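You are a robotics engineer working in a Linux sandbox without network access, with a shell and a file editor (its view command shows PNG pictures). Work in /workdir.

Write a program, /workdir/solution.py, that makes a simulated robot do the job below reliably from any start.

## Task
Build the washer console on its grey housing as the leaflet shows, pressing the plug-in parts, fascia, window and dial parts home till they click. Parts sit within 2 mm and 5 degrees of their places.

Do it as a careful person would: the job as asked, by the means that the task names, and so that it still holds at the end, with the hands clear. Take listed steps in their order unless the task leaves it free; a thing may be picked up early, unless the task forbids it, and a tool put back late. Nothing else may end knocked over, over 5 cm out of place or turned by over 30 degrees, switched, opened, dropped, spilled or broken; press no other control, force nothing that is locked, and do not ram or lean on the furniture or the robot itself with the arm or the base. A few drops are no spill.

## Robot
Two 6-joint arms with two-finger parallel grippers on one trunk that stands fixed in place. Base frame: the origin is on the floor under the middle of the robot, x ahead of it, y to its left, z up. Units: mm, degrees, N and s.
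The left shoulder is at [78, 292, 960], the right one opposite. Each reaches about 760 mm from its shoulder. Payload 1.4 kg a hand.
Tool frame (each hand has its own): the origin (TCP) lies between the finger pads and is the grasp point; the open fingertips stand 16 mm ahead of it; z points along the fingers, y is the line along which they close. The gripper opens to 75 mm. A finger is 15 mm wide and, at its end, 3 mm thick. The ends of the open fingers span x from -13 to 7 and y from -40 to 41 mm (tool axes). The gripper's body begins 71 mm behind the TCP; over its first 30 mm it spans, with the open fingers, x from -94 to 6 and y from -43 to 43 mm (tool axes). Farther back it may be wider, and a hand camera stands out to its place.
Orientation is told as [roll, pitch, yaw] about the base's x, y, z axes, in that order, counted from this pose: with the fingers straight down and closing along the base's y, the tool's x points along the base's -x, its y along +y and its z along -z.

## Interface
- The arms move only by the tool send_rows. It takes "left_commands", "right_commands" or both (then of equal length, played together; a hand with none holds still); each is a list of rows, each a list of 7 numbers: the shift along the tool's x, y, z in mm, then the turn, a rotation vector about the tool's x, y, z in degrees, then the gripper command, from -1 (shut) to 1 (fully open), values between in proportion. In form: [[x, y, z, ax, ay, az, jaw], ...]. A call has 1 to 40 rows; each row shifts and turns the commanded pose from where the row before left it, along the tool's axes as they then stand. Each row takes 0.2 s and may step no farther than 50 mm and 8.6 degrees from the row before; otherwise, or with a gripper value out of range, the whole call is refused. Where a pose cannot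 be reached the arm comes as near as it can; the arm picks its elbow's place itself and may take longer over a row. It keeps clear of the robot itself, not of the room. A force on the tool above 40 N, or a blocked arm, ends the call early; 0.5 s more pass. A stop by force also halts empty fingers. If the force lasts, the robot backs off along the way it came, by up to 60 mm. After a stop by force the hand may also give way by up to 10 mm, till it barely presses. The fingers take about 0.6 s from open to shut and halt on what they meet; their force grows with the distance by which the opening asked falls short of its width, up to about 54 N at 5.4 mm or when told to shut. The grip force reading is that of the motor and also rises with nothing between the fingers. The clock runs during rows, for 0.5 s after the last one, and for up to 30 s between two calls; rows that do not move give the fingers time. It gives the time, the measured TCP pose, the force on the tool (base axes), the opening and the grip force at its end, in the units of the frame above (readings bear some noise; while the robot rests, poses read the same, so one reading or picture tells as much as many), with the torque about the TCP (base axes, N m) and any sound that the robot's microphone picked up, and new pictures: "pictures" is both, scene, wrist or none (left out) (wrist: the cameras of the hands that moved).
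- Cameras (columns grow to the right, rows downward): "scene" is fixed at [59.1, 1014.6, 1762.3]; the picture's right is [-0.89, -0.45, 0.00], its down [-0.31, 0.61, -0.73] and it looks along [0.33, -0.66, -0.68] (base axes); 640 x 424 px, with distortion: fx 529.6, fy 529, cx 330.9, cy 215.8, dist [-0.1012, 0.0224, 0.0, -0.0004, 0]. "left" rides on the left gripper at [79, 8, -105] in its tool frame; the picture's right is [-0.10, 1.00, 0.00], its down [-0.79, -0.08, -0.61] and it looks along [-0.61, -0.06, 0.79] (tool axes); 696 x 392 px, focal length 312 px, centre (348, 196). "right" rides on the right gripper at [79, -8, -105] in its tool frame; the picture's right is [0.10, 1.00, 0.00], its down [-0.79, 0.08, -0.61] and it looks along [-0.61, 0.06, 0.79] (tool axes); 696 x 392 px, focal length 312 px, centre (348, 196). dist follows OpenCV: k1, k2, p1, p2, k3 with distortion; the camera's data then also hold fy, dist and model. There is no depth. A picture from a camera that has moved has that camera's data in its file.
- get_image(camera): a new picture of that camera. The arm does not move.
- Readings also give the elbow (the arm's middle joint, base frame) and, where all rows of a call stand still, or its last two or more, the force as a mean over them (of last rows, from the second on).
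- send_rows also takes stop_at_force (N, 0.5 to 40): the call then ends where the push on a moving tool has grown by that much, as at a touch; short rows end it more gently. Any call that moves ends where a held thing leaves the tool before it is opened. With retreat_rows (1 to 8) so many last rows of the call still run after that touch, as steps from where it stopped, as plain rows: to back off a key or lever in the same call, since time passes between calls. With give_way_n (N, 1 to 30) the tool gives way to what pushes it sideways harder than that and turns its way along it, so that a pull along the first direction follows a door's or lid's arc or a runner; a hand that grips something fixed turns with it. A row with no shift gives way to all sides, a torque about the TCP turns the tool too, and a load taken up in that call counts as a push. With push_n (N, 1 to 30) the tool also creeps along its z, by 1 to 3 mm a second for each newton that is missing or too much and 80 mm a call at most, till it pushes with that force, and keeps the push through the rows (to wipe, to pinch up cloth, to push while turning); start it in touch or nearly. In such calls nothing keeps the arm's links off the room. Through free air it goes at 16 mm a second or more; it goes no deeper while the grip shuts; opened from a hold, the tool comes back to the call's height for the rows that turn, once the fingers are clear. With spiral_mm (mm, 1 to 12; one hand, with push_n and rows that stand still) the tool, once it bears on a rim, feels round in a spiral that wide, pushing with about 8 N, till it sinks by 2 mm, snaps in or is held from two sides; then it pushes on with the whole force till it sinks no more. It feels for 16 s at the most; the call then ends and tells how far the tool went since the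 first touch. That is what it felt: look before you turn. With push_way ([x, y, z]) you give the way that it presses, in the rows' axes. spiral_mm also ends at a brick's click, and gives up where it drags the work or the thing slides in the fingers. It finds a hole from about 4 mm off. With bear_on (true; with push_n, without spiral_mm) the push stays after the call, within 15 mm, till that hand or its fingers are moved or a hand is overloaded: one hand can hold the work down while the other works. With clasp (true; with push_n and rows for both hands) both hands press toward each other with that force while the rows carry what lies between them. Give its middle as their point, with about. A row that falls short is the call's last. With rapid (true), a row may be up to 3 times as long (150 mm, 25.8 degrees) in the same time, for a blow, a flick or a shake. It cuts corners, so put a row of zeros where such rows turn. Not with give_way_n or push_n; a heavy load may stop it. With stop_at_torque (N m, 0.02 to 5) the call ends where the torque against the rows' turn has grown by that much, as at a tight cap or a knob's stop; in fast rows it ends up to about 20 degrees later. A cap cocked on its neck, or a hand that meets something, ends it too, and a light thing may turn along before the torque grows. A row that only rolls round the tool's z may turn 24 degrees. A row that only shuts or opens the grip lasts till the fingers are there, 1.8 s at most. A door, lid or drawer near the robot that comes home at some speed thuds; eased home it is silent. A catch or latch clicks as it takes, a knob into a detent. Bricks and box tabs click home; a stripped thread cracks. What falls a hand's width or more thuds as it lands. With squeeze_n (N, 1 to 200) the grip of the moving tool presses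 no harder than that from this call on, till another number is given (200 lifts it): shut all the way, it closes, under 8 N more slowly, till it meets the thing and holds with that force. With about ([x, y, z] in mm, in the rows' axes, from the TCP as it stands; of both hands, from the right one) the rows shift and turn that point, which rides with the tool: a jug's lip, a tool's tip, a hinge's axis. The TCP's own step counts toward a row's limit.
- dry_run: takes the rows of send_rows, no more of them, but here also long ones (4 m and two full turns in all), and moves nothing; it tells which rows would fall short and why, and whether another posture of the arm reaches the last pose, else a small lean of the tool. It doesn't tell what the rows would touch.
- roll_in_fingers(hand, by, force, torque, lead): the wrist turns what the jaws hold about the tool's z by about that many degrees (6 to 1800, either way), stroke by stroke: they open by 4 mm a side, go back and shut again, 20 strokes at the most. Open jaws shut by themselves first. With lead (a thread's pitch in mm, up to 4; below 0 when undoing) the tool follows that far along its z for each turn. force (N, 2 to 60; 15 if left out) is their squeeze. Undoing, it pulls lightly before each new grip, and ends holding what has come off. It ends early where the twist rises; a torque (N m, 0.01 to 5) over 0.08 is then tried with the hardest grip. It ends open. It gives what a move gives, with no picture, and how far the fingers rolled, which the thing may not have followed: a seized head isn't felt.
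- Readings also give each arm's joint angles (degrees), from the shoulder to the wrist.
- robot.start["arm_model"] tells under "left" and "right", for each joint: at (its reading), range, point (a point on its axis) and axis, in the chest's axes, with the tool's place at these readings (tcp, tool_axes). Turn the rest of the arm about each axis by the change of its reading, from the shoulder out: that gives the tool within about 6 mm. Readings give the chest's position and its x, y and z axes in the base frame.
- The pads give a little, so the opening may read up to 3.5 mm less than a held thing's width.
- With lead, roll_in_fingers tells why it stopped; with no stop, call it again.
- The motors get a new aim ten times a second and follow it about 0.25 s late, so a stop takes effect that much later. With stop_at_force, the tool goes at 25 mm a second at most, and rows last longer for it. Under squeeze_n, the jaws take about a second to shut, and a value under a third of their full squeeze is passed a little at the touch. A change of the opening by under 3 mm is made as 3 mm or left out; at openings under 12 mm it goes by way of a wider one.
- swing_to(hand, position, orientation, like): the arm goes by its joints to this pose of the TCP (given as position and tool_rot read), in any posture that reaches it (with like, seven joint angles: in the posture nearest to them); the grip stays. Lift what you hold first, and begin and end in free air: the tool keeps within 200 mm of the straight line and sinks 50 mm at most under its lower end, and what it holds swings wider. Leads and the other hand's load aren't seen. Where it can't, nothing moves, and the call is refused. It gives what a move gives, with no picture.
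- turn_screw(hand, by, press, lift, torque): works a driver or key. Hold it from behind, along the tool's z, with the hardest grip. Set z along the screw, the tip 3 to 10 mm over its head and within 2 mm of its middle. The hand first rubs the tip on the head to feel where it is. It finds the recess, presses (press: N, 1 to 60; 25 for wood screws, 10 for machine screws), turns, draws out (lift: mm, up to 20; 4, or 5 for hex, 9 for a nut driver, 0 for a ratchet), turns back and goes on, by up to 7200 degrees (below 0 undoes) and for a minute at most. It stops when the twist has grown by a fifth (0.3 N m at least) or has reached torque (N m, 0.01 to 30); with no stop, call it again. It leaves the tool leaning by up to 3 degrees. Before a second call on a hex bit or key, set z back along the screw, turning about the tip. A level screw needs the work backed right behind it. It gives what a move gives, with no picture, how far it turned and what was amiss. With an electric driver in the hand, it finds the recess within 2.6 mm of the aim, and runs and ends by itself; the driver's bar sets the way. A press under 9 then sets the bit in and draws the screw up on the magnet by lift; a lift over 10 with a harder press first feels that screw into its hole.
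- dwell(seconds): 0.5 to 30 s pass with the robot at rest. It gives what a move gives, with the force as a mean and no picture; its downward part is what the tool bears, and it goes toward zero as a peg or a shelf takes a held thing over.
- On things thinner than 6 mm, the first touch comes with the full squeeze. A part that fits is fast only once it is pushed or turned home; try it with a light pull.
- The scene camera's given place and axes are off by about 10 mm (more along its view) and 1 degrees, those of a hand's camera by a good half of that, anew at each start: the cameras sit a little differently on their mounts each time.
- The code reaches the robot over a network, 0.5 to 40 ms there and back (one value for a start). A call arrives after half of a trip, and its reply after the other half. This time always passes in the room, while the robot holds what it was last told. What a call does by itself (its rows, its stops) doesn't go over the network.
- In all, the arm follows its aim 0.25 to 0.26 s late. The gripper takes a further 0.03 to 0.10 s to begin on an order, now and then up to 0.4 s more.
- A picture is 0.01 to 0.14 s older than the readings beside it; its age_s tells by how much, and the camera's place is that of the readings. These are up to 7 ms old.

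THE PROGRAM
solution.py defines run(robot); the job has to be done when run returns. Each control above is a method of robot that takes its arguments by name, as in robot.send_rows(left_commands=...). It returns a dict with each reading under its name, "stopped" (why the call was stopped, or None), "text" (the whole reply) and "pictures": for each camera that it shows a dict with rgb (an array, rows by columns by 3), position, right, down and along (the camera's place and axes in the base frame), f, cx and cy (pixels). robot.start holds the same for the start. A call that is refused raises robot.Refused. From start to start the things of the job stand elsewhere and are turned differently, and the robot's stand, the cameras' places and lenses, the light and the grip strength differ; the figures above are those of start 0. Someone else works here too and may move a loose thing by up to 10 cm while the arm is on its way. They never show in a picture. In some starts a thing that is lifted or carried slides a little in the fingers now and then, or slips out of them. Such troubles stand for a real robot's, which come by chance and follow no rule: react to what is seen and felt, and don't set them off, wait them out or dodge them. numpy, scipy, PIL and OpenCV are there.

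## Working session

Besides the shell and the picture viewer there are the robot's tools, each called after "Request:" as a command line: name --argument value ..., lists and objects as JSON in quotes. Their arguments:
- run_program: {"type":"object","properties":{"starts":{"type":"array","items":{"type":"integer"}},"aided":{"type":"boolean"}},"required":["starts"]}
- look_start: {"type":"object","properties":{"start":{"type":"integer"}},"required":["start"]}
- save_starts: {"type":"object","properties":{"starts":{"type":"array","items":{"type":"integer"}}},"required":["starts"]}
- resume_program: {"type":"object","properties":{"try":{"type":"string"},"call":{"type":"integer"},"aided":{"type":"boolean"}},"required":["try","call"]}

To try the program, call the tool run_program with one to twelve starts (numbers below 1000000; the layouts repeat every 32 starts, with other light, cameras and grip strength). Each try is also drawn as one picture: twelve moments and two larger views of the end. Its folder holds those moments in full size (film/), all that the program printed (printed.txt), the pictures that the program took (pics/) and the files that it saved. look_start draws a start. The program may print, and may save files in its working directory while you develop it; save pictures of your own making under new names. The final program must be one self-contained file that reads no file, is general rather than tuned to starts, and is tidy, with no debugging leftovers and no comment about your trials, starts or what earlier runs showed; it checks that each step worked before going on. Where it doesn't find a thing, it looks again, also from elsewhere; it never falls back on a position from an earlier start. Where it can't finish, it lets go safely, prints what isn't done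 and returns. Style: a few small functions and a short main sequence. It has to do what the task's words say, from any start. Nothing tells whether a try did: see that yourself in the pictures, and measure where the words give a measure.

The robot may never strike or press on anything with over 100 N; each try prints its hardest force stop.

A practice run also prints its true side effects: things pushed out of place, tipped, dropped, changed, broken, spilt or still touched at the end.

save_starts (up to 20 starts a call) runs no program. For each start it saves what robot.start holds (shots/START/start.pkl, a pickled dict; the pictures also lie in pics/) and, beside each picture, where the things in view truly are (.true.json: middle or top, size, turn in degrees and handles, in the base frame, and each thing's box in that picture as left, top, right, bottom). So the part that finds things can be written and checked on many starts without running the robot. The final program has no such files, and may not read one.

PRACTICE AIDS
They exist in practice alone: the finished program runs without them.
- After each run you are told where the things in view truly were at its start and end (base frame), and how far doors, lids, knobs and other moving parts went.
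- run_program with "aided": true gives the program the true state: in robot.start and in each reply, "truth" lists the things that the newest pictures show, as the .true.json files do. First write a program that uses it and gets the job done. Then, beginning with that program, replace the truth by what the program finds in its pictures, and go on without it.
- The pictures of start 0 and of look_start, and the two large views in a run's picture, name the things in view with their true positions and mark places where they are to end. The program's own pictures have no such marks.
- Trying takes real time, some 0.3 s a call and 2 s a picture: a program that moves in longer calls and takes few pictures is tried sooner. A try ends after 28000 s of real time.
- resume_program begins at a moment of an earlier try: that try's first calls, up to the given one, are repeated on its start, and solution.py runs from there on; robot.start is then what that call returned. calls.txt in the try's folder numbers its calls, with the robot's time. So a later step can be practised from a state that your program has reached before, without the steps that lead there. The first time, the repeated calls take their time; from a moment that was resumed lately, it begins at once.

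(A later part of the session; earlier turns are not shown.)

```bash
cd /workdir; ls; ls runs | tail -8; wc -l src/*; cat dev/build.sh; cat dev/dragtest.py
```

```text
__pycache__
dev
exp
geo.py
k1.py
k2.py
lst.py
mont.py
pics
rot.py
runs
shots
solution.py
src
start0
tri.py
v
zoom.py
049_start105
050_start108
050_start109
050_start110
050_start111
051_start26
051_start4
051_start5
    90 src/a_geom.py
   157 src/b_solid.py
   207 src/c_parts.py
   220 src/d_view.py
   231 src/e_arm.py
   337 src/f_plan.py
    97 src/g_see.py
    85 src/h_calib.py
   228 src/i_find.py
   154 src/j_look.py
   288 src/k_work.py
  2094 total
#!/bin/bash
# build.sh            final program;  build.sh t   with tracing;  build.sh t CHECKPOINT [steps]  resume
cd /workdir; cat src/[a-z]_*.py > solution.py
[ -n "$1" ] && cat dev/trace.py >> solution.py
[ -n "$2" ] && echo "RESUME='$(realpath $2)'; UPTO=${3:-99}" >> solution.py
python3 -c "import ast;ast.parse(open('solution.py').read())"; wc -l solution.py
def _run(robot):
    w=World(robot); survey(w)
    for name in ('knob','light ring'):
        part=w.named(name)[0]
        if length(part.middle()[:2]-[60,-300])>700:
            for k in range(2):
                try:
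                    find_again(w,part); way=way_to_drag(w,part); drag(w,part,*way); find_again(w,part); break
                except Trouble: recover(w)
    for a in w.arms: park(w,a)
```

```bash
cd /workdir; cat src/a_geom* src/b_solid* src/c_parts*
```

```text
"""Builds the washer console as its leaflet shows.

Every part has a small solid model. The hand cameras fit these models to the edges in their pictures,
which gives where the hand, what it holds and the work truly are. Units: mm, N and degrees.
"""
import collections
import contextlib
import functools
import itertools
import re

import cv2
import numpy as np
from scipy import ndimage
from scipy.spatial import ConvexHull
from scipy.spatial.transform import Rotation

TABLE = 740.0
UP = np.array([0.0, 0.0, 1.0])


class Trouble(Exception):
    """Something did not work, and may be tried again."""


class Lost(Exception):
    """The job can't be finished."""


# ---------------------------------------------------------------- poses (4 x 4 matrices)

def shift(x=0.0, y=0.0, z=0.0):
    T = np.eye(4)
    T[:3, 3] = x, y, z
    return T


def turn(axis, degrees):
    """A turn, or an array of turns, about the x, y or z axis (0, 1, 2)."""
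    c, s = np.cos(np.radians(degrees)), np.sin(np.radians(degrees))
    i, j = (axis + 1) % 3, (axis + 2) % 3
    T = np.zeros(np.shape(c) + (4, 4)) + np.eye(4)
    T[..., i, i], T[..., i, j], T[..., j, i], T[..., j, j] = c, -s, s, c
    return T


def twist(v):
    """The pose given by a shift and a rotation vector."""
    T = shift(*v[:3])
    T[:3, :3] = cv2.Rodrigues(np.radians(np.asarray(v[3:], float)))[0]
    return T


def untwist(T):
    return np.r_[T[:3, 3], Rotation.from_matrix(T[:3, :3]).as_rotvec(degrees=True)]


def raised(T, by):
    return shift(z=by) @ T


def inv(T):
    out = np.eye(4)
    out[:3, :3] = T[:3, :3].T
    out[:3, 3] = -T[:3, :3].T @ T[:3, 3]
    return out


def apply(T, points):
    return np.asarray(points, float) @ T[:3, :3].T + T[:3, 3]


def length(v):
    return np.sqrt(np.sum(np.square(v), axis=-1))


def unit(v):
    return v / np.maximum(length(v), 1e-9)[..., None]


def heading(v):
    return np.degrees(np.arctan2(v[1], v[0]))


def angle(a, b):
    return np.degrees(np.arccos(np.clip(np.dot(a, b), -1, 1)))


def wrap(degrees):
    return (degrees + 180) % 360 - 180


# ---------------------------------------------------------------- solid models

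class Solid:
    """A convex solid, less its holes. `disc` (x, y, radius) makes it an upright cylinder."""

    def __init__(self, corners, planes, lines, colour, holes=(), disc=None):
        self.corners, self.planes = np.array(corners, float), np.array(planes, float)
        self.lines, self.colour, self.holes, self.disc = lines, np.array(colour, float), holes, disc
        self.middle = (self.corners.min(0) + self.corners.max(0)) / 2
        self.radius = length(self.corners - self.middle).max()
        self.rims, self.clear = self._rims(), SEE_THROUGH.get(colour, 0)

    def _rims(self):
        """Points on the sharp edges, with the edges' directions."""
        out = [np.zeros((0, 6))] + [line_points(a, b) for a, b in self.lines]
        if self.disc:
            x, y, r = self.disc
            a = np.linspace(0, 2 * np.pi, int(8 + 2 * round(r)), endpoint=False)
            c, s, o = np.cos(a), np.sin(a), 0 * a
            out += [np.c_[x + r * c, y + r * s, o + z, -s, c, o] for z in self.corners[[0, -1], 2]]
        return np.vstack(out)

    def edges(self, eye):
        """The edge points as seen from `eye`, with those of the holes."""
        out = [self.rims] + [hole.edges(eye) for hole in self.holes]
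        if self.disc:
            x, y, r = self.disc
            far = np.hypot(eye[0] - x, eye[1] - y)
            for side in (-1, 1) if far > r else ():
                a = np.arctan2(eye[1] - y, eye[0] - x) + side * np.arccos(r / far)
                out.append(line_points(*[(x + r * np.cos(a), y + r * np.sin(a), z) for z in self.corners[[0, -1], 2]]))
        return np.vstack(out)

    def span(self, eye, rays):
        """Where the rays enter and leave the solid, and its normals there."""
        rate = rays @ self.planes[:, :3].T
        rate[np.abs(rate) < 1e-9] = 1e-9
        t = (self.planes[:, 3] - self.planes[:, :3] @ eye) / rate
        near, far = np.where(rate < 0, t, -1e9), np.where(rate > 0, t, 1e9)
        t0, t1 = near.max(1), far.min(1)
        n0, n1 = self.planes[near.argmax(1), :3], self.planes[far.argmin(1), :3]
        if self.disc:
            off, flat = eye[:2] - self.disc[:2], rays[:, :2]
            a, b = np.sum(flat * flat, 1) + 1e-12, flat @ off
            square = b * b - a * (off @ off - self.disc[2] ** 2)
            root = np.sqrt(np.maximum(square, 0))
            for t, n, sign in ((t0, n0, -1), (t1, n1, 1)):
                side = (sign * root - b) / a
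                on = sign * side < sign * t
                t[on] = side[on]
                n[on] = np.c_[(off + flat[on] * side[on, None]) / self.disc[2], np.zeros(on.sum())]
            t1[square <= 0] = -1e9
        return t0, t1, n0, n1

    def hit(self, eye, rays):
        """Distance to the surface along each ray (inf for a miss), its normal, and whether it is in a hole."""
        t, leave, normal, _ = self.span(eye, rays)
        inner = np.zeros(len(rays), bool)
        for hole in self.holes:
            h0, h1, _, wall = hole.span(eye, rays)
            through = (h0 <= t + 1e-3) & (h1 > t)
            t[through], normal[through] = h1[through], -wall[through]
            inner |= through
        return np.where((t < leave - 1e-3) & (t > 0), t, np.inf), normal, inner

    def distance(self, points, faces=slice(None)):
        """About how far the points lie outside the solid."""
        d = (points @ self.planes[faces, :3].T - self.planes[faces, 3]).max(1, initial=-1e9)
        if self.disc:
            d = np.maximum(d, length(points[:, :2] - self.disc[:2]) - self.disc[2])
        for hole in self.holes:
            level = np.abs(points[:, 2] - hole.middle[2]) < np.ptp(hole.corners[:, 2]) / 2 + 1
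            d = np.where(level, np.maximum(d, -hole.distance(points, hole.planes[:, 2] == 0)), d)
        return d

    def moved(self, by):
        return Solid(self.corners + by, np.c_[self.planes[:, :3], self.planes[:, 3] + self.planes[:, :3] @ by],
                     [(a + by, b + by) for a, b in self.lines], tuple(self.colour), [hole.moved(by) for hole in self.holes],
                     self.disc and (*(self.disc[:2] + by[:2]), self.disc[2]))


def line_points(a, b):
    a, b = np.array(a, float), np.array(b, float)
    size = round(length(b - a) / 4) * 4 + 1
    count = int(max(2, size / np.clip(size / 8, 2, 6)))
    part = (np.arange(count)[:, None] + 0.5) / count
    return np.c_[a + part * (b - a), np.tile(unit(b - a), (count, 1))]


def box(x, y, long, wide, z0, z1, colour=(0, 0, 0), holes=()):
    low, high = np.array([x - long / 2, y - wide / 2, z0]), np.array([x + long / 2, y + wide / 2, z1])
    corners = [np.where(pick, high, low) for pick in itertools.product((0, 1), repeat=3)]
    lines = [(corners[i], corners[i + bit]) for bit in (1, 2, 4) for i in range(8) if not i & bit]
    return Solid(corners, np.r_[np.c_[np.eye(3), high], np.c_[-np.eye(3), -low]], lines, colour, holes)


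def disc(x, y, across, z0, z1, colour=(0, 0, 0), holes=()):
    r, around = across / 2, np.linspace(0, 2 * np.pi, 12, endpoint=False)
    corners = [(x + r * np.cos(a), y + r * np.sin(a), z) for z in (z0, z1) for a in around]
    return Solid(corners, [(0, 0, 1, z1), (0, 0, -1, -z0)], [], colour, holes, (x, y, r))


def hull(corners, lines, colour, holes=()):
    planes = np.unique(ConvexHull(corners).equations.round(4), axis=0) * [1, 1, 1, -1]
    return Solid(corners, planes, [(corners[i], corners[j]) for i, j in lines], colour, holes)


def cone(below, above, z0, z1, colour, holes=()):
    corners = [apply(turn(2, yaw), (across / 2, 0, z)) for yaw in range(0, 360, 15) for across, z in ((below, z0), (above, z1))]
    return hull(corners, [(i - 2, i) for i in range(len(corners))], colour, holes)


def skin(solids, spacing):
    """Points on the boxes around the solids."""
    points = []
    for solid in solids:
        low, high = solid.corners.min(0), solid.corners.max(0)
        lines = [np.linspace(a, b, int((b - a) / spacing) + 2) for a, b in zip(low, high)]
        grid = np.stack(np.meshgrid(*lines), -1).reshape(-1, 3)
        points.append(grid[((grid == low) | (grid == high)).any(1)])
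    return np.vstack(points)


class Body:
    """Solids at a pose."""

    def __init__(self, solids, pose):
        self.solids, self.pose = solids, pose

    def corners(self):
        return apply(self.pose, np.vstack([solid.corners for solid in self.solids]))

    def distance(self, points):
        local = apply(inv(self.pose), points)
        return np.min([solid.distance(local) for solid in self.solids], axis=0)


def cast(bodies, eye, rays):
    """For each unit ray: how far it goes, the colour that it should meet, and which body (-1: the table)."""
    depth = np.where(rays[:, 2] < -1e-3, (TABLE - 1 - eye[2]) / np.minimum(rays[:, 2], -1e-3), 1e5)
    colour, which = np.tile(BLUE_TOP, (len(rays), 1)), np.full(len(rays), -1)
    for number, body in sorted(enumerate(bodies), key=lambda pair: pair[1].solids[0].clear):
        R, behind = body.pose[:3, :3], depth.copy() if body.solids[0].clear else depth
        local_eye, local = R.T @ (eye - body.pose[:3, 3]), rays @ R
        for solid in body.solids:
            to = solid.middle - local_eye
            near = np.flatnonzero(to @ to - (local @ to) ** 2 < solid.radius ** 2)
            if len(near):
                t, normal, inner = solid.hit(local_eye, local[near])
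                first = t < behind[near]
                up, near = (normal[first] @ R[2]).clip(-0.2)[:, None], near[first]
                light = (SIDE_LIGHT + (1 - SIDE_LIGHT) * up) * np.where(inner[first], 0.75, 1)[:, None]
                colour[near] += (solid.colour * light - colour[near]) * (1 - solid.clear)
                depth[near], which[near] = t[first], number
    return depth, colour, which


# ---------------------------------------------------------------- the things of the job
# Each is modelled as it stands when built in: x toward the dial, y away from the keys, z up from its foot.

BLUE_TOP, SIDE_LIGHT = np.array([103.0, 120, 139]), np.array([0.42, 0.445, 0.47])
BLACK, DARK, GREY, WHITE = (45, 46, 46), (61, 63, 63), (134, 139, 140), (222, 226, 227)
PAPER, CREAM, CHROME, SMOKED, HAZY = (230, 226, 208), (214, 212, 193), (175, 177, 175), (62, 78, 78), (60, 62, 66)
BRASS, PINK, GREEN, PURPLE = (160, 138, 75), (200, 159, 161), (58, 105, 72), (78, 69, 102)
ORANGE, YELLOW, TEAL, NAVY, SLATE = (198, 112, 57), (203, 182, 66), (94, 182, 178), (60, 83, 133), (86, 90, 92)
MIRROR = (100, 100, 100)  # an upright mirror shows what lies under it, as if it were clear
SEE_THROUGH = {SMOKED: 0.25, HAZY: 0.72, MIRROR: 0.95}
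KEY_COLOURS = {"red": (177, 64, 62), "blue": (60, 101, 168), "grey": (141, 146, 150), "green": (68, 152, 86)}
KEYS = [(-63.5 + 21 * (i - 2.5), -11.5) for i in range(6)]
GLOSS = {MIRROR: 1, KEY_COLOURS["grey"]: 0.6}  # how much an edge counts whose colours are not as expected
PIN = (79, 16)  # the red pin that tells the housing's ends apart
ROUND = 24


class Kind:
    """A kind of thing.

    turns: in how many ways it can be turned about z and look the same
    rests: the tilts, about x and then y, in which it can lie, the likeliest first
    grips: where the pads go (x, y, z), the width there, the closing line's heading and the fingers' depth
    entry: how far above its place it first meets what takes it
    loose: how far above its place it may be let go
    """

    def __init__(self, solids, colour, turns=1, rests=((0, 0),), grips=(), entry=0, loose=0, rough=False, lifts=(0,), vague=1):
        self.solids, self.colour, self.turns, self.grips = solids, np.array(colour, float), turns, grips
        self.entry, self.loose, self.rough, self.lifts, self.vague = entry, loose, rough, lifts, vague
        corners = np.vstack([solid.corners for solid in solids])
        self.middle = (corners.min(0) + corners.max(0)) / 2
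        self.radius, self.height = length(corners - self.middle).max(), corners[:, 2].max()
        self.large = self.radius > 60
        self.level = 0 if rough else solids[0].corners[:, 2].max() if self.large else 9 if self.height > 25 else 5
        self.bulk = np.prod(np.sort(np.ptp(corners, axis=0))[1:]) * (0.8 if turns == ROUND else 1)
        self.skin, points = skin(solids[:1], 40), skin(solids, 1 + self.radius / 15)
        self.surface = points[Body(solids, np.eye(4)).distance(points) < 0.3]
        self.foot = corners[corners[:, 2] < 0.1]
        self.foot_size = np.ptp(self.foot[:, :2], axis=0).min() / 2
        tilts = [turn(1, y) @ turn(0, x) @ shift(*-self.middle) for x, y in rests]
        self.rests = [shift(z=-apply(tilt, corners)[:, 2].min()) @ tilt for tilt in tilts]


def socket(x, y, outside, inside, top):
    shape = box if len(outside) == 2 else disc
    return shape(x, y, *outside, 1.6, top, BLACK, [shape(x, y, *inside, 1.6, top)])


def tube(outside, inside, z0, z1, colour):
    return disc(0, 0, outside, z0, z1, colour, [disc(0, 0, inside, z0, z1)])


def board_solids():
    return ([box(0, 0, 281, 47, 0, 1.6, GREEN, [disc(*PIN, 5.4, 0, 1.6)])]
            + [disc(x, y, 8.7, 1.6, 3.4, DARK) for x, y in KEYS]
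            + [disc(x, -11.5, 4.2, 1.6, 16.2, CREAM) for x in (-131.5, 4.5)]
            + [socket(x, 12.3, (17, 11.8), (11.6, 6.5), 6.9) for x in (-118, -84)]
            + [socket(-52, 12.3, (18, 10), (13.1, 4.5), 6.9), socket(-25, 12.3, (13.7,), (7.2,), 6.9),
               socket(46, 5.9, (31.2, 9.5), (27.3, 4.2), 13.8), socket(110, 0, (24.7,), (11.8,), 6.6),
               box(5, 12.4, 21.5, 18, 1.6, 21, NAVY), box(5, 12.4, 13.6, 18.3, 1.6, 21.2, (195, 160, 75))])


def housing_solids():
    return ([box(0, 0, 294, 60, 0, 3.3, GREY), box(0, 0, 288.3, 54.3, 3.3, 11, GREY, [box(0, 0, 282, 48, 3.3, 11)]),
             disc(*PIN, 4.8, 3.3, 16, KEY_COLOURS["red"])]
            + [box(x, 0, 4.1, 48, 3.3, 8, GREY) for x in (-135, -85, -35, 20, 60, 110, 135)])


def fascia_solids():
    holes = [disc(x, y, 15.4, 30, 33) for x, y in KEYS]
    holes += [disc(110, 0, 31.6, 30, 33), box(46, 0, 51.8, 27.7, 30, 33), box(0, 0, 289, 55, 0, 30.01)]
    return [box(0, 0, 294.2, 60.2, 0, 33, WHITE, holes)]


def frame_solids():
    holes = [disc(x + 63.5, 0, 14.4, 0, 11.5) for x, _ in KEYS] + [disc(x, 0, 5, 0, 11.5) for x in (-68, 68)]
    return [box(0, 0, 147.2, 22.3, 0, 11.5, CREAM, holes)]


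def display_solids():
    loops = [(x, y) for x in (-10.95, 2.5, 13.95) for y in (-3.55, 3.55)]
    return ([box(0, 0, 49.4, 23.5, 6.5, 15.5, (200, 200, 195)), box(0, 0, 49.41, 23.51, 15.4, 15.6, BLACK),
             box(0, 5.9, 25.2, 3.4, 0, 6.5, BRASS), disc(-20.4, 5.3, 4, 15.6, 15.7, KEY_COLOURS["red"])]
            + [box(x, y, 8, 9.1, 15.6, 15.7, (170, 178, 172), [box(x, y, 4.7, 5.1, 15.65, 15.7)]) for x, y in loops])


def plug_in(long, wide, plug, colour):
    solids = [box(0, 0, long, wide, 5.4, 19.3, colour), box(0, 0, *plug, 0, 5.4, BRASS)]
    grips = [(0, 0, 14.5, long, 0, 4), (0, 0, 13, long, 0, 2), (0, 0, 15.5, wide, 90, 4)]
    return Kind(solids, colour, 2, ((90, 0), (0, 0), (0, 90), (180, 0)), grips, entry=5.3)


def key(colour):
    return Kind([disc(0, 0, 13.5, 0, 28.4, colour)], colour, ROUND, ((0, 0), (90, 0)), [(0, 0, 24, 14, 0, 4), (0, 0, 22, 14, 0, 2)], 10, 3)


def wedge(wide, deep, high, colour):
    corners = [(x, y, z) for x in (-wide / 2, wide / 2) for y, z in ((0, 0), (deep / 2, high), (deep, 0))]
    return hull(corners, [(0, 3), (0, 1), (3, 4), (1, 4), (1, 2), (4, 5), (2, 5)], colour)


KINDS = {
    "housing": Kind(housing_solids(), GREY),
    "board": Kind(board_solids(), GREEN, grips=[(5, 12.4, 15, 21.5, 0, 7), (5, 12.4, 15, 18, 90, 7)], entry=11, lifts=(0, 12)),
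    "key frame": Kind(frame_solids(), CREAM, 2, ((0, 0), (90, 0)), [(0, 0, 8, 22, 90, 4)], 15),
    "relay": plug_in(18.7, 14.6, (11, 4.2), ORANGE),
    "capacitor": plug_in(17.8, 10.6, (12.1, 2.5), YELLOW),
    "buzzer": Kind([disc(0, 0, 13.8, 5.5, 15.3, SLATE), disc(0, 0, 6.6, 0, 5.5, BRASS)], SLATE, ROUND,
                   ((0, 0), (90, 0), (180, 0)), [(0, 0, 11.5, 14, 0, 4), (0, 0, 11.5, 14, 0, 2), (0, 0, 9, 14, 0, 2)], 5.3),
    "display": Kind(display_solids(), BLACK, 1, ((22, 0), (-55, 0), (90, 0), (-90, 0), (180, 0)),
                    [(0, 0, 12, 50, 0, 4), (0, 0, 12, 50, 0, 2), (0, 0, 12, 24, 90, 4), (0, 0, 12, 24, 90, 2)], 6, vague=1.5),
    "rotor": Kind([disc(0, 0, across, z0, z1, PURPLE) for across, z0, z1 in
                   ((24.7, 5.5, 16.2), (11, 0, 5.5), (13.7, 16.2, 33.2), (8.2, 33.2, 42.6))], PURPLE, ROUND,
                  ((107, 0), (0, 0), (38, 0)), [(0, 0, 27, 14, 0, 5), (0, 0, 27, 14, 0, 2), (0, 0, 12, 25, 0, 4)], 5.3),
    "light ring": Kind([tube(41, 25.6, 0, 21.6, TEAL)], TEAL, ROUND, ((0, 0), (90, 0)),
                       [(0, 0, 16, 41, 0, 6)], 17),
    "fascia": Kind(fascia_solids(), WHITE, grips=[(0, 0, 22, 60, 90, 9), (84, 0, 31.4, 26, 0, 5)], entry=8.5),
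    "window": Kind([box(0, 0, 57.7, 33.4, 3, 8.4, HAZY), box(0, 0, 52.4, 27.9, 0, 3, SMOKED)], DARK, 2,
                   grips=[(0, 0, 6, 34, 90, 2), (0, 0, 6, 58, 0, 2)], entry=3, loose=1.5, vague=2),
    "bezel": Kind([tube(44.6, 24.4, 3, 8.4, MIRROR), tube(30, 24.4, 0, 3, MIRROR),
                   cone(44.8, 41.3, 8.4, 10.6, CHROME, [disc(0, 0, 24.4, -50, 10.6)])],
                  CHROME, ROUND, grips=[(0, 0, 6.5, 45, 0, 3), (0, 0, 6.5, 45, 0, 2)], entry=3, loose=1.5, vague=1.3),
    "knob": Kind([disc(0, 0, 33.6, 0, 18, WHITE, [disc(0, 0, 22.4, 13.3, 18)])], WHITE, ROUND,
                 ((0, 0), (90, 0), (180, 0)), [(0, 0, 12, 34, 0, 5)], 10),
    "cap": Kind([disc(0, 0, 29.2, 3, 8.7, NAVY), disc(0, 0, 21, 0, 3, NAVY), cone(29.2, 26, 8.7, 10.5, NAVY)], NAVY, ROUND,
                grips=[(0, 0, 6.5, 29, 0, 3), (0, 0, 6.5, 29, 0, 2)], entry=3, loose=1.5),
    **{name + " key": key(colour) for name, colour in KEY_COLOURS.items()},
    "plug tray": Kind([box(0, 0, 150, 104, 0, 12.2, PINK, [
        box(-50, -30, 12.2, 7.1, 4, 12.2), box(0, -30, 12.2, 7.1, 4, 12.2), box(50, -30, 13.3, 5.1, 4, 12.2),
        box(-30, 31, 27.5, 5.5, 4, 12.2), disc(50, 25, 8, 4, 12.2)])], PINK),
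    "dial tray": Kind([box(0, 0, 156, 116, 0, 12.2, PINK, [
        disc(-40, 30, 32.8, 4, 12.2), disc(-40, -33, 13.1, 4, 12.2), disc(40, -33, 22.8, 4, 12.2),
        box(37, 31, 52, 28, 10, 12.2)])], PINK),
    "board rest": Kind([box(0, 0, 169, 12, 0, 4, DARK)] + [box(x, 0, 11.6, 35.4, 0, 11.4, DARK) for x in (-90, 90)], DARK, 2),
    "leaflet": Kind([wedge(421, 294, 263, PAPER)], PAPER, 2, rough=True),
    "bin": Kind([box(0, 0, 230, 142, 0, 130, DARK)], BLACK, 2, rough=True, vague=2.2),
}

# The leaflet's steps: the part, what takes it, its place there, and where it is pressed till it clicks.
STEPS = [
    ("board", "housing", (0, 0, 8), None),
    ("key frame", "board", (-63.5, -11.5, 1.6), None),
    ("relay", "board", (-118, 12.3, 1.7), (0, 0)),
    ("relay", "board", (-84, 12.3, 1.7), (0, 0)),
    ("capacitor", "board", (-52, 12.3, 1.7), (0, 0)),
    ("buzzer", "board", (-25, 12.3, 2), (0, 0)),
    ("display", "board", (46, 0, 7.8), (0, 6)),
    ("rotor", "board", (110, 0, 2), (0, 0)),
    ("light ring", "board", (110, 0, 1.6), None),
    *[(colour + " key", "board", (x, y, 4), None)
      for colour, (x, y) in zip(("red", "blue", "grey", "grey", "grey", "green"), KEYS)],
    ("fascia", "housing", (0, 0, 3.3), (0, 0)),
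    ("window", "fascia", (46, 0, 30.2), (0, 0)),
    ("bezel", "fascia", (110, 0, 30), (0, 0)),
    ("knob", "rotor", (0, 0, 33.5), (0, 0)),
    ("cap", "knob", (0, 0, 15), (0, 0)),
]


class Thing(Body):
    """A thing on the table or in a hand. `host` is what it has been built onto.

    `alarms` counts how often it seemed to have moved, and then was found at the same place.
    """

    def __init__(self, name, pose, kind=None):
        self.name, self.kind, self.host, self.alarms = name, kind or KINDS[name], None, 0
        super().__init__(self.kind.solids, pose)

    def middle(self):
        return apply(self.pose, self.kind.middle)


# ---------------------------------------------------------------- the gripper, in the tool's frame

FINGER = np.array([(16, -4, 2.9), (-10.7, -26, 7.6), (-53, -54, 25)])  # along it: z, rear edge's x, thickness
PALM = [box(-43.5, 0, 101, 90, -110, -53, BLACK), box(-44, 0, 70, 70, -200, -110, BLACK),
        box(83, 0, 24, 44, -134, -108, BLACK), box(40, 0, 70, 36, -150, -120, BLACK)]


def finger_solids(width):
    solids = []
    for side, piece in itertools.product((-1, 1), (0, 1)):
        corners = [(x, side * (width / 2 + y), z) for z, rear, thick in FINGER[piece:piece + 2]
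                   for x, y in ((6, 0), (6, thick), (rear, thick / 2), (rear, 0))]
        solids.append(hull(corners, [(1, 5), (3, 7), (0, 4)] + [(0, 1), (0, 3)] * (piece == 0), (60, 60, 60)))
    return solids


def finger_points(width, levels, spacing):
    points = []
    for z in levels:
        rear, thick = (np.interp(-z, -FINGER[:, 0], FINGER[:, i]) for i in (1, 2))
        points += [(x, side * (width / 2 + y), z) for side in (-1, 1)
                   for x in np.linspace(rear, 6, int((6 - rear) / spacing) + 2)
                   for y in np.linspace(0, thick, int(thick / spacing / 1.5) + 2)]
    return np.array(points)


@functools.cache
def hand_points(width):
    """Close points on the fingers' ends, and sparse ones on the rest of the hand."""
    return (finger_points(width, np.arange(16, -15, -3), 3),
            np.vstack([finger_points(width, np.linspace(-20, -53, 4), 12), skin(PALM[::2], 16), skin(PALM[1::2], 25)]))
```

```bash
cd /workdir; cat src/d_view* src/e_arm* 
```

```text
# ---------------------------------------------------------------- pictures and edge fitting

OPPONENT = np.array([[1 / 3, 1 / 3, 1 / 3], [1.2, -1.2, 0], [-0.7, -0.7, 1.4]], np.float32)
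HUE = np.array([[-1, 0, 1], [-0.5, 1, -0.5], [1 / 3, 1 / 3, 1 / 3]], np.float32)


def hue(rgb):
    """How much bluer, greener and brighter a colour is than the table, as logarithms."""
    return np.log((np.asarray(rgb, np.float32) + 8) / (BLUE_TOP + 8).astype(np.float32)) @ HUE.T


def unlike(hues, rgb, vague=1):
    """From 0 where the hues may be those of this colour in some light, to 1."""
    wanted = hue(rgb)
    vivid = np.minimum(length(wanted[..., :2]), length((wanted - hue(GREY))[..., :2]))
    room = np.float32([0.055, 0.03, 0.5]) + vivid[..., None] * np.float32([0.28, 0.18, 0])
    return np.minimum(length((hues - wanted) / room) / (3 * vague), 1) ** 2


class View:
    """A picture, with its colours scaled so that the table has its usual blue, and the camera's pose."""

    def __init__(self, picture, pose=None):
        self.focal = np.array([picture["f"], picture.get("fy", picture["f"])])
        self.centre = np.array([picture["cx"], picture["cy"]])
        self.pose = told_pose(picture) if pose is None else pose
        rgb = np.asarray(picture["rgb"], np.float32)
        if "dist" in picture:
            K = np.array([[self.focal[0], 0, self.centre[0]], [0, self.focal[1], self.centre[1]], [0, 0, 1]])
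            rgb = cv2.undistort(rgb, K, np.array(picture["dist"], float))
        self.rgb = cv2.GaussianBlur(rgb * (BLUE_TOP / table_colour(rgb)).astype(np.float32), (0, 0), 0.6)
        self.tones, self.hues = self.rgb @ OPPONENT.T, hue(self.rgb)
        self.size = np.array(rgb.shape[1::-1])
        self.riders = []

    def project(self, points):
        local = apply(inv(self.pose), points)
        return local[..., :2] / np.maximum(local[..., 2:], 1) * self.focal + self.centre

    def rays(self, pixels):
        flat = (np.asarray(pixels, float) - self.centre) / self.focal
        return unit(np.c_[flat, np.ones(len(flat))]) @ self.pose[:3, :3].T

    def on_level(self, pixels, z):
        rays = self.rays(pixels)
        return self.pose[:3, 3] + rays * ((z - self.pose[2, 3]) / np.minimum(rays[:, 2:], -1e-3))

    def shows(self, pixels, margin=3):
        return np.all((pixels >= margin) & (pixels <= self.size - 1 - margin), axis=-1)

    def carried(self):
        """The fingers and what they hold, which ride with the camera."""
        return [Body(rider.solids, self.pose @ rider.pose) for rider in self.riders]


def told_pose(picture):
    T = shift(*picture["position"])
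    T[:3, :3] = Rotation.from_matrix(np.c_[picture["right"], picture["down"], picture["along"]]).as_matrix()
    return T


def table_colour(rgb):
    """The colour of the well lit parts of the blue table top."""
    small = cv2.resize(rgb, None, fx=0.2, fy=0.2, interpolation=cv2.INTER_AREA).reshape(-1, 3) + 1
    hue = np.log(small[:, [0, 2]] / small[:, 1:2])
    usual = np.log(BLUE_TOP[[0, 2]] / BLUE_TOP[1])
    near = np.ones(len(small), bool)
    for width in (0.19, 0.13, 0.09, 0.07):
        close = (length(hue - usual) < width) & (hue[:, 1] - hue[:, 0] > 0.17) & (small[:, 1] > 50)
        if close.sum() > 30:
            near, usual = close, np.median(hue[close], axis=0)
    return np.exp([usual[0], 0, usual[1]]) * np.percentile(small[near, 1], 60)


def sample(image, pixels):
    count = pixels.size // 2
    rows = np.resize(pixels.astype(np.float32), (count // 256 + 1, 256, 2))
    found = cv2.remap(image, rows, None, cv2.INTER_LINEAR, borderMode=cv2.BORDER_REPLICATE)
    return found.reshape(-1, *image.shape[2:])[:count].reshape(pixels.shape[:-1] + image.shape[2:])


class Outline:
    """The edges of a body that a view should show, and the step in colour expected across each."""

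    def __init__(self, view, body, others=(), riders=True):
        self.view, self.body, self.gloss = view, body, GLOSS.get(tuple(body.solids[0].colour), 0)
        eye = view.pose[:3, 3]
        edges = np.vstack([solid.edges(apply(inv(body.pose), eye)) for solid in body.solids])
        self.local, self.along = edges[:, :3], edges[:, 3:]
        ahead = (apply(body.pose, self.local) - eye) @ view.pose[:3, 2] > 30
        self.keep(ahead & view.shows(self.pixels()[0], 5))
        pixels, normal = self.pixels()
        bodies = [body, *others] + (view.carried() if riders else [])
        rays = view.rays(np.vstack([pixels + k * normal for k in (-0.7, 0.7, -3.5, 3.5)]))
        depth, colour, which = (a.reshape(4, len(pixels), *a.shape[1:]) for a in cast(bodies, eye, rays))
        gap = depth - length(apply(body.pose, self.local) - eye)
        own = (which[:2] == 0) & (np.abs(gap[:2]) < 6)
        covered = ((which > 0) & (gap < -6)).any(0) | (gap[:2] < -6).all(0) | (gap[:2] < -12).any(0)
        self.step = (colour[1] - colour[0]) @ OPPONENT.T
        self.keep(own.any(0) & ~covered & (length(self.step) > 12))

    def keep(self, which):
        for name in ("local", "along", "step"):
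            if hasattr(self, name):
                setattr(self, name, getattr(self, name)[which])

    def pixels(self):
        """Where the edges lie in the picture, and their normals there."""
        at = self.view.project(apply(self.body.pose, self.local))
        way = unit(self.view.project(apply(self.body.pose, self.local + 0.1 * self.along)) - at)
        return at, way[:, ::-1] * [1, -1]

    def profiles(self, reach):
        """Offsets along the normals; at each, the colour gradient as expected, and how like the edge it is."""
        at, normal = self.pixels()
        offsets = np.arange(-2 * reach - 2, 2 * reach + 3) / 2
        line = at[:, None] + offsets[:, None] * normal[:, None]
        side = (normal[:, ::-1] * [1, -1])[:, None]
        tones = sum(sample(self.view.tones, line + k * side) for k in (-1, 0, 1)) / 3
        change = tones[:, 4:] - tones[:, :-4]
        rise = np.einsum("nsc,nc->ns", change, unit(self.step))
        enough = 14 * self.gloss or 0.2 * length(self.step)[:, None] + 4
        if self.gloss:
            rise = np.maximum(rise, self.gloss * length(change))
        like = np.clip(rise / (length(change) + 2), 0, 1) * np.tanh(rise.clip(0) / enough)
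        return offsets[2:-2], rise, like

    def measure(self, reach):
        """Finds each edge within `reach` pixels; keeps its line in the picture and a weight."""
        at, self.normal = self.pixels()
        self.weight, self.level = np.zeros(len(at)), np.zeros(len(at))
        if len(at):
            offsets, rise, like = self.profiles(reach + 1)
            peak = (rise[:, 1:-1] >= rise[:, :-2]) & (rise[:, 1:-1] > rise[:, 2:])
            strong = np.sqrt(rise.clip(0) / np.maximum(rise.max(1, keepdims=True), 1))
            merit = (like * strong * np.exp(-0.5 * (offsets / (reach + 1)) ** 2))[:, 1:-1] * peak
            rows, best = np.arange(len(at)), merit.argmax(1) + 1
            a, b, c = (rise[rows, best + k] for k in (-1, 0, 1))
            found = offsets[best] + 0.25 * np.clip((a - c) / np.minimum(a - 2 * b + c, -1e-6), -1, 1)
            self.level = np.sum(at * self.normal, 1) + found
            self.weight = like[rows, best] ** 2 * (merit.max(1) > 0.1)

    def misses(self):
        """How far, in pixels, each edge lies from where it was found, and the gradient of that in space."""
        points = apply(self.body.pose, self.local)
        local = apply(inv(self.view.pose), points)
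        scaled = self.normal * self.view.focal / local[:, 2:]
        gradient = np.c_[scaled, -np.sum(scaled * local[:, :2], 1) / local[:, 2]] @ self.view.pose[:3, :3].T
        return np.sum(self.view.project(points) * self.normal, 1) - self.level, points, gradient

    def support(self):
        """The share of the expected edges that the picture shows at their places."""
        if not len(self.local):
            return 0.0
        self.measure(2)
        return float(np.mean(np.sqrt(self.weight) * np.exp(-0.5 * (self.misses()[0] / 0.9) ** 2)))


class Free:
    """Lets views or bodies move together in a fit, by about `sigma` along and about the axes of `frame`."""

    def __init__(self, owners, sigma, frame):
        self.owners, self.sigma, self.frame = owners, np.maximum(sigma, 1e-3), twist(untwist(frame))
        self.value = np.zeros(6)

    def nudge(self, step):
        self.value = self.value + step
        move = self.frame @ twist(step) @ inv(self.frame)
        for owner in self.owners:
            owner.pose = move @ owner.pose

    def motions(self):
        """How each owner shifts and turns about the base's axes for a unit step of each value."""
        R, M = self.frame[:3, :3], np.zeros((6, 6))
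        M[:3, :3], M[3:, 3:], M[:3, 3:] = R, R, np.radians(np.cross(self.frame[:3, 3], R.T).T)
        return {owner: M for owner in self.owners}


def fit(outlines, frees, reaches=(6, 4, 3, 2, 2), noise=0.7):
    """Moves what is free till the outlines lie on the edges of their pictures. Gives the covariance."""
    prior = np.concatenate([free.sigma for free in frees]) ** -2.0
    ends = np.cumsum([0] + [len(free.sigma) for free in frees])
    for reach in reaches:
        motion = collections.defaultdict(lambda: np.zeros((6, len(prior))))
        for free, first, last in zip(frees, ends, ends[1:]):
            for owner, M in free.motions().items():
                motion[owner][:, first:last] = M
        for outline in outlines:
            outline.measure(reach)
        for scale in (reach, reach / 2, reach / 4):
            H, g = np.diag(prior), prior * np.concatenate([free.value for free in frees])
            for outline in outlines:
                miss, points, gradient = outline.misses()
                J, M = np.c_[gradient, np.radians(np.cross(points, gradient))], motion[outline.body] - motion[outline.view]
                weight = outline.weight / (1 + (miss / scale) ** 2) ** 2 / (noise * max(1, scale)) ** 2
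                H += M.T @ (J.T @ (J * weight[:, None])) @ M
                g += M.T @ (J.T @ (weight * miss))
            for free, step in zip(frees, np.split(np.linalg.solve(H, -g), ends[1:-1])):
                free.nudge(step)
    return np.linalg.inv(H)


def best_shift(outlines, reach, stride=1):
    """The shift in pixels at which the outlines of one view meet the most edges, and the share that they meet."""
    at, normal = (np.vstack(a) for a in zip(*[outline.pixels() for outline in outlines]))
    step = np.vstack([outline.step for outline in outlines])
    if len(at) < 5:
        return np.zeros(2), 0.0
    few = slice(None, None, 1 + len(at) // 300)
    at, normal, step, tones = at[few], normal[few], step[few], outlines[0].view.tones
    span = np.arange(-reach, reach + 1, stride)
    shifts = np.stack(np.meshgrid(span, span), -1).reshape(-1, 2)
    grid, across = at[:, None] + shifts, (0.8 + 0.4 * stride) * normal[:, None]
    change = sample(tones, grid + across) - sample(tones, grid - across)
    rise = np.einsum("nsc,nc->ns", change, unit(step).astype(np.float32)).clip(0)
    score = np.mean(rise / (length(change) + 2) * np.tanh(rise / (0.3 * length(step)[:, None] + 4)), axis=0)
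    best = np.argmax(score * (1 - 0.1 * (length(shifts) / reach) ** 2))
    return shifts[best].astype(float), float(score[best])


# ---------------------------------------------------------------- the arms

LOW, HIGH = np.array([-148, -88, -999, -88, 2, -118]), np.array([173, 118, 175, 88, 178, 118])
FOREARM = np.hypot(245, 60)
STRAIGHT = np.degrees(np.arctan2(60, 245))  # what the elbow reads when the arm is stretched out
DOWN = np.diag([-1.0, 1, -1, 1])
WRIST_TO_TCP = np.array([44, 0, 166.3])
NARROW = -0.8  # the jaw command with which the fingers hide least
PLAY = 0.11  # degrees, in the first joint
STIFFNESS = np.array([80, 80, 80, 10, 10, 10])  # N m per radian
SAG = np.array([1.46, 2.8, 2.3, 10])  # degrees per metre of lever
SHAKE = np.array([0.6, 1, -1, 1.2, 1.2, 1.2])


def links(sign, q):
    """The frames of shoulder, elbow, wrist, hand and tool. `sign` is 1 for the left arm, -1 for the right."""
    q = np.moveaxis(q, -1, 0)
    shoulder = shift(60, 300 * sign, 960) @ turn(2, -sign * q[0]) @ shift(20) @ turn(1, q[1])
    elbow = shoulder @ shift(z=264) @ turn(1, q[2] - 90)
    wrist = elbow @ shift(245, 0, 60) @ turn(1, q[3] - 90)
    hand = wrist @ shift(z=-74) @ turn(0, sign * (q[4] - 90)) @ turn(2, sign * q[5])
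    return np.array([shoulder, elbow, wrist, hand, hand @ DOWN @ shift(*WRIST_TO_TCP)])


def joints(sign, poses, longest=None):
    """The joint angles for tool poses. Where these are too far, the elbow comes out more than straight.

    With `longest`, the wrist comes as near as it can without going farther than that from the shoulder.
    """
    R = poses[..., :3, :3]
    x, y, z = np.moveaxis(poses[..., :3, 3] - R @ WRIST_TO_TCP - [60, 300 * sign, 960], -1, 0)
    way = np.arctan2(y, x)
    c, s, M = np.cos(way)[..., None], np.sin(way)[..., None], R * [-1, 1, -1]
    ahead, across = c * M[..., 0, :] + s * M[..., 1, :], c * M[..., 1, :] - s * M[..., 0, :]
    pitch = np.arctan2(ahead[..., 2], M[..., 2, 2])
    out, up = np.hypot(x, y) - 20 + 74 * np.sin(pitch), z + 74 * np.cos(pitch)
    far = np.clip(np.hypot(out, up), 30, longest or 263.999 + FOREARM)
    shoulder = np.arctan2(out, up) - np.arccos((264 ** 2 + far ** 2 - FOREARM ** 2) / (2 * 264 * far))
    elbow = np.arccos((far ** 2 - 264 ** 2 - FOREARM ** 2) / (2 * 264 * FOREARM))
    elbow = elbow + np.radians(STRAIGHT + (0 if longest else far - np.hypot(out, up)))
    return np.degrees(np.stack([-sign * way, shoulder, elbow, pitch - shoulder - elbow + np.pi,
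                                np.pi / 2 - sign * np.arcsin(across[..., 2].clip(-1, 1)),
                                sign * np.arctan2(across[..., 0], across[..., 1])], -1))


def usual_mount(sign):
    """The camera's pose in the tool's frame."""
    right, down = np.array([-0.0975 * sign, 0.9952, 0.001]), np.array([-0.7872, -0.077 * sign, -0.6118])
    T = shift(79, 8 * sign, -105)
    T[:3, :3] = Rotation.from_matrix(np.c_[right, down, np.cross(right, down)]).as_matrix()
    return T


def between(a, b, step, degrees):
    """Poses on the straight way from a to b, no farther apart than `step` and `degrees`."""
    way = untwist(inv(a) @ b)
    count = int(np.ceil(max(length(way[:3]) / step, length(way[3:]) / degrees, 1e-9)))
    return [a @ twist(way * (i + 1) / count) for i in range(count)]


class Arm:
    """One arm. Its methods take and give true poses: `flaws` turns them into the poses that the robot reads.

    The flaws are the six joints' offsets, more sag in the wrist, and the shift and pitch of the arm's foot.
    `drift` is what the pictures add to them near the place where the hand works.
    """

    def __init__(self, robot, side):
        self.robot, self.side, self.sign = robot, side, 1 if side == "left" else -1
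        self.flaws, self.play, self.q, self.mount = np.zeros(11), 0.0, None, usual_mount(self.sign)
        self.held, self.in_hand, self.gripped = None, None, 0  # the load, its pose in the tool's frame and its width
        self.view, self.clicks, self.drift = None, 0, np.eye(4)
        self.setbacks = []  # tool poses at which something went wrong, and how much to shun each
        self.read(robot.start)
        self.aim, self.jaw = self.told, 1.0

    def read(self, reply):
        self.reply, self.width = reply, reply[self.side + "_grip_width"]
        self.force = np.array(reply[self.side + "_contact_force"])
        self.told = shift(*reply[self.side + "_position"])
        self.told[:3, :3] = Rotation.from_euler("xyz", reply[self.side + "_tool_rot"], degrees=True).as_matrix()
        self.told = self.told @ DOWN
        before, self.q = self.q, joints(self.sign, self.told)
        if before is not None:
            self.play = np.clip(self.play + before[0] - self.q[0], -PLAY, PLAY)
        if self.held:
            self.held.pose = self.tool() @ self.in_hand

    def bend(self, q):
        """By how much the true joint angles differ from their readings."""
        frames = links(self.sign, q)[:, :3]
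        axes = [frames[0, :, 1]] * 3 + [self.sign * frames[2, :, 0]]
        lever = np.sum(np.cross(UP, frames[3:, :, 3].mean(0) - frames[:4, :, 3]) * axes, 1) / 1000
        return self.flaws[:6] + np.r_[0, -0.3 * np.eye(4)[1] + (SAG + self.flaws[6] * np.eye(4)[2]) * lever, 0]

    def stand(self):
        """How the whole arm is displaced. The readings hide most of what the wrist's offsets do to the TCP."""
        pitch, roll, spin = self.flaws[3:6]
        hidden = [1.7 + 4.25 * pitch, self.sign * (0.5 - 1.1 * roll + 0.55 * spin), 0.4 - 0.55 * pitch]
        foot = shift(60, 300 * self.sign, 960)
        return foot @ shift(*(hidden + self.flaws[7:10])) @ turn(1, self.flaws[10] - 0.9) @ inv(foot)

    def tool_at(self, q, play):
        return self.stand() @ links(self.sign, q + self.bend(q) + [play, 0, 0, 0, 0, 0])[-1]

    def tool(self):
        return self.drift @ self.tool_at(self.q, self.play)

    def as_told(self, pose):
        q = joints(self.sign, inv(self.drift @ self.stand()) @ pose, 514.5)
        return links(self.sign, q - self.bend(q - self.bend(q)))[-1]

    def rows(self, poses):
        return [[*map(float, untwist(inv(a) @ b)), self.jaw] for a, b in itertools.pairwise([self.aim, *poses])]

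    def send(self, aims, step=40, **options):
        """Moves through poses as the robot reads them."""
        poses = [pose for a, b in itertools.pairwise([self.aim, *aims]) for pose in between(a, b, step, 8)]
        for some in (poses[first:first + 40] for first in range(0, len(poses), 40)):
            self.read(self.robot.send_rows(**{self.side + "_commands": self.rows(some)}, **options))
            self.clicks += any(sound in str(self.reply.get("heard")) for sound in ("click", "snap"))
            short = re.search(r"out of reach.*?row (\d+)", self.reply["text"])
            self.aim = self.told if self.reply["stopped"] else some[int(short[1]) - 1 if short else -1]
            if self.reply["stopped"] or short:
                raise Trouble(self.reply["stopped"] or "a pose is out of reach")
            if self.has_lost_load():
                raise Trouble(f"the {self.held.name} has slipped out")

    def has_lost_load(self):
        return self.held and self.width < 0.7 * self.gripped - 1

    def can_follow(self, poses):
        rows = self.rows([self.as_told(pose) for pose in poses[::-1 - len(poses) // 40][::-1]])
        return "short" not in self.robot.dry_run(**{self.side + "_commands": rows})["text"]

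    def move(self, poses, step=40, **options):
        self.send([self.as_told(pose) for pose in poses], step, **options)

    def glide(self, poses):
        """Moves fast, but starts, turns and stops softly, so that the arm does not swing."""
        aims = [aim for a, b in itertools.pairwise([self.aim, *map(self.as_told, poses)]) for aim in between(a, b, 38, 7.6)]
        for some in np.array_split(np.array(aims), 1 + len(aims) // 36):
            angles = joints(self.sign, np.array([self.aim] * 2 + [*some] + [some[-1]] * 2))
            smooth = ndimage.convolve1d(angles, np.array([1, 2, 3, 2, 1]) / 9, axis=0, mode="nearest")
            self.send([links(self.sign, q)[-1] for q in smooth], step=45)
        if length((self.told - self.aim)[:3, 3]) > 12:
            self.settle(poses[-1], within=4)

    def grip(self, width, **options):
        self.jaw = float(np.clip(width / 37.5 - 1, -1, 1))
        self.send([self.aim] * 2, **options)

    def shake(self, poses, sizes):
        """Moves through the poses with a small shake, which frees the joints from their friction."""
        angles = joints(self.sign, np.array([self.as_told(pose) for pose in poses]))
        shaken = [links(self.sign, q + SHAKE * size * (-1) ** i)[-1] for i, (q, size) in enumerate(zip(angles, sizes))]
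        self.send(shaken, step=30)
        self.play = 0.0
        self.read(self.reply)

    def ease(self, pose, size=0.8, last=0.1):
        """Goes straight to a pose near by, with a fading shake."""
        way = between(self.tool(), pose, 2, 1) + [pose] * 6
        self.shake(way, [*np.linspace(size, last, len(way) - 1), 0])

    def settle(self, pose, within=0.8, size=0.9, tries=3):
        """Comes to rest at a pose in free air, and learns how far from its aim the arm rests there."""
        for _ in range(tries):
            self.ease(pose, size)
            self.aim = self.aim @ twist(0.7 * untwist(inv(self.aim) @ self.told))
            if length((self.tool() - pose)[:3, 3] * [1, 1, 0.6]) < within:
                break

    def pressing(self, pose, point, force):
        """What to ask for, so that the soft arm at `pose` presses down on `point` with `force`.

        Where a plumb push would bend the arm too far, the push slants a little away from the shoulder.
        """
        q, local = joints(self.sign, self.as_told(pose)), apply(inv(pose), point)
        at = np.array([apply(links(self.sign, q + d)[-1], local) for d in np.eye(7, 6) * 0.1])
        lever, outward = (at[:6] - at[6]) / np.radians(100), turn(2, -self.sign * q[0])[:3, 0]
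        for slant in np.linspace(0, 0.3, 7):
            aim = links(self.sign, q + np.degrees(force * lever @ (slant * outward - UP) / STIFFNESS))[-1]
            if length((aim - pose)[:3, 3]) < 95:
                break
        return aim

    def press(self, pose, point, most=31):
        """Presses harder and harder till something clicks, and lets up softly. Gives whether it clicked."""
        clicks = self.clicks
        with contextlib.suppress(Trouble):
            for force in np.unique(np.minimum((8, 14, 19, 24, 28, 31), most)):
                self.send([self.pressing(pose, point, force)], step=7)
                if self.clicks > clicks:
                    break
        self.send([self.pressing(pose, point, force * share) for share in (0.3, 0.15, 0.05, 0.01, 0)], step=15)
        return self.clicks > clicks

    def look(self, fresh=True):
        """Takes a picture once the arm is at rest, or the one that came with the last reading."""
        if fresh:
            self.send([self.aim], pictures="wrist")
        view = View(self.reply["pictures"][self.side])
        view.arm, view.q, view.play, view.width = self, self.q, self.play, self.width
        self.view = view
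        self.place(view)
        return view

    def place(self, view):
        """Works out where the camera was for one of its views."""
        view.pose = self.drift @ self.tool_at(view.q, view.play) @ self.mount
        view.riders = [Body(finger_solids(view.width) + PALM[:1], inv(self.mount))]

    def hand(self):
        return Body(finger_solids(self.width) + PALM, self.tool())

    def balls(self, pose):
        """Centres and radii of balls that cover the arm and its load, with the tool at `pose`."""
        shoulder, elbow, wrist, hand, _ = links(self.sign, joints(self.sign, inv(self.stand()) @ pose))[:, :3, 3]
        centres = np.vstack([np.linspace(shoulder, elbow, 4), np.linspace(elbow, wrist, 6), [hand],
                             apply(pose, [(-44, 0, -85), (-20, 0, -30), (0, 0, 5), (83, 0, -120), (30, 0, -135)])])
        radii = [55] * 4 + [50] * 6 + [50, 75, 35 + self.width / 3, 14 + self.width / 2, 30, 35]
        load = apply(pose @ self.in_hand, skin(self.held.solids[:1], 60)) if self.held else np.zeros((0, 3))
        return np.vstack([centres, load]), np.r_[radii, np.full(len(load), 25)]

    def gap(self, pose, other, other_pose=None):
        """How far the arm, with its tool at `pose`, stays from the other one."""
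        (mine, r), (theirs, s) = self.balls(pose), other.balls(other.tool() if other_pose is None else other_pose)
        return np.min(length(mine[:, None] - theirs) - r[:, None] - s)
```

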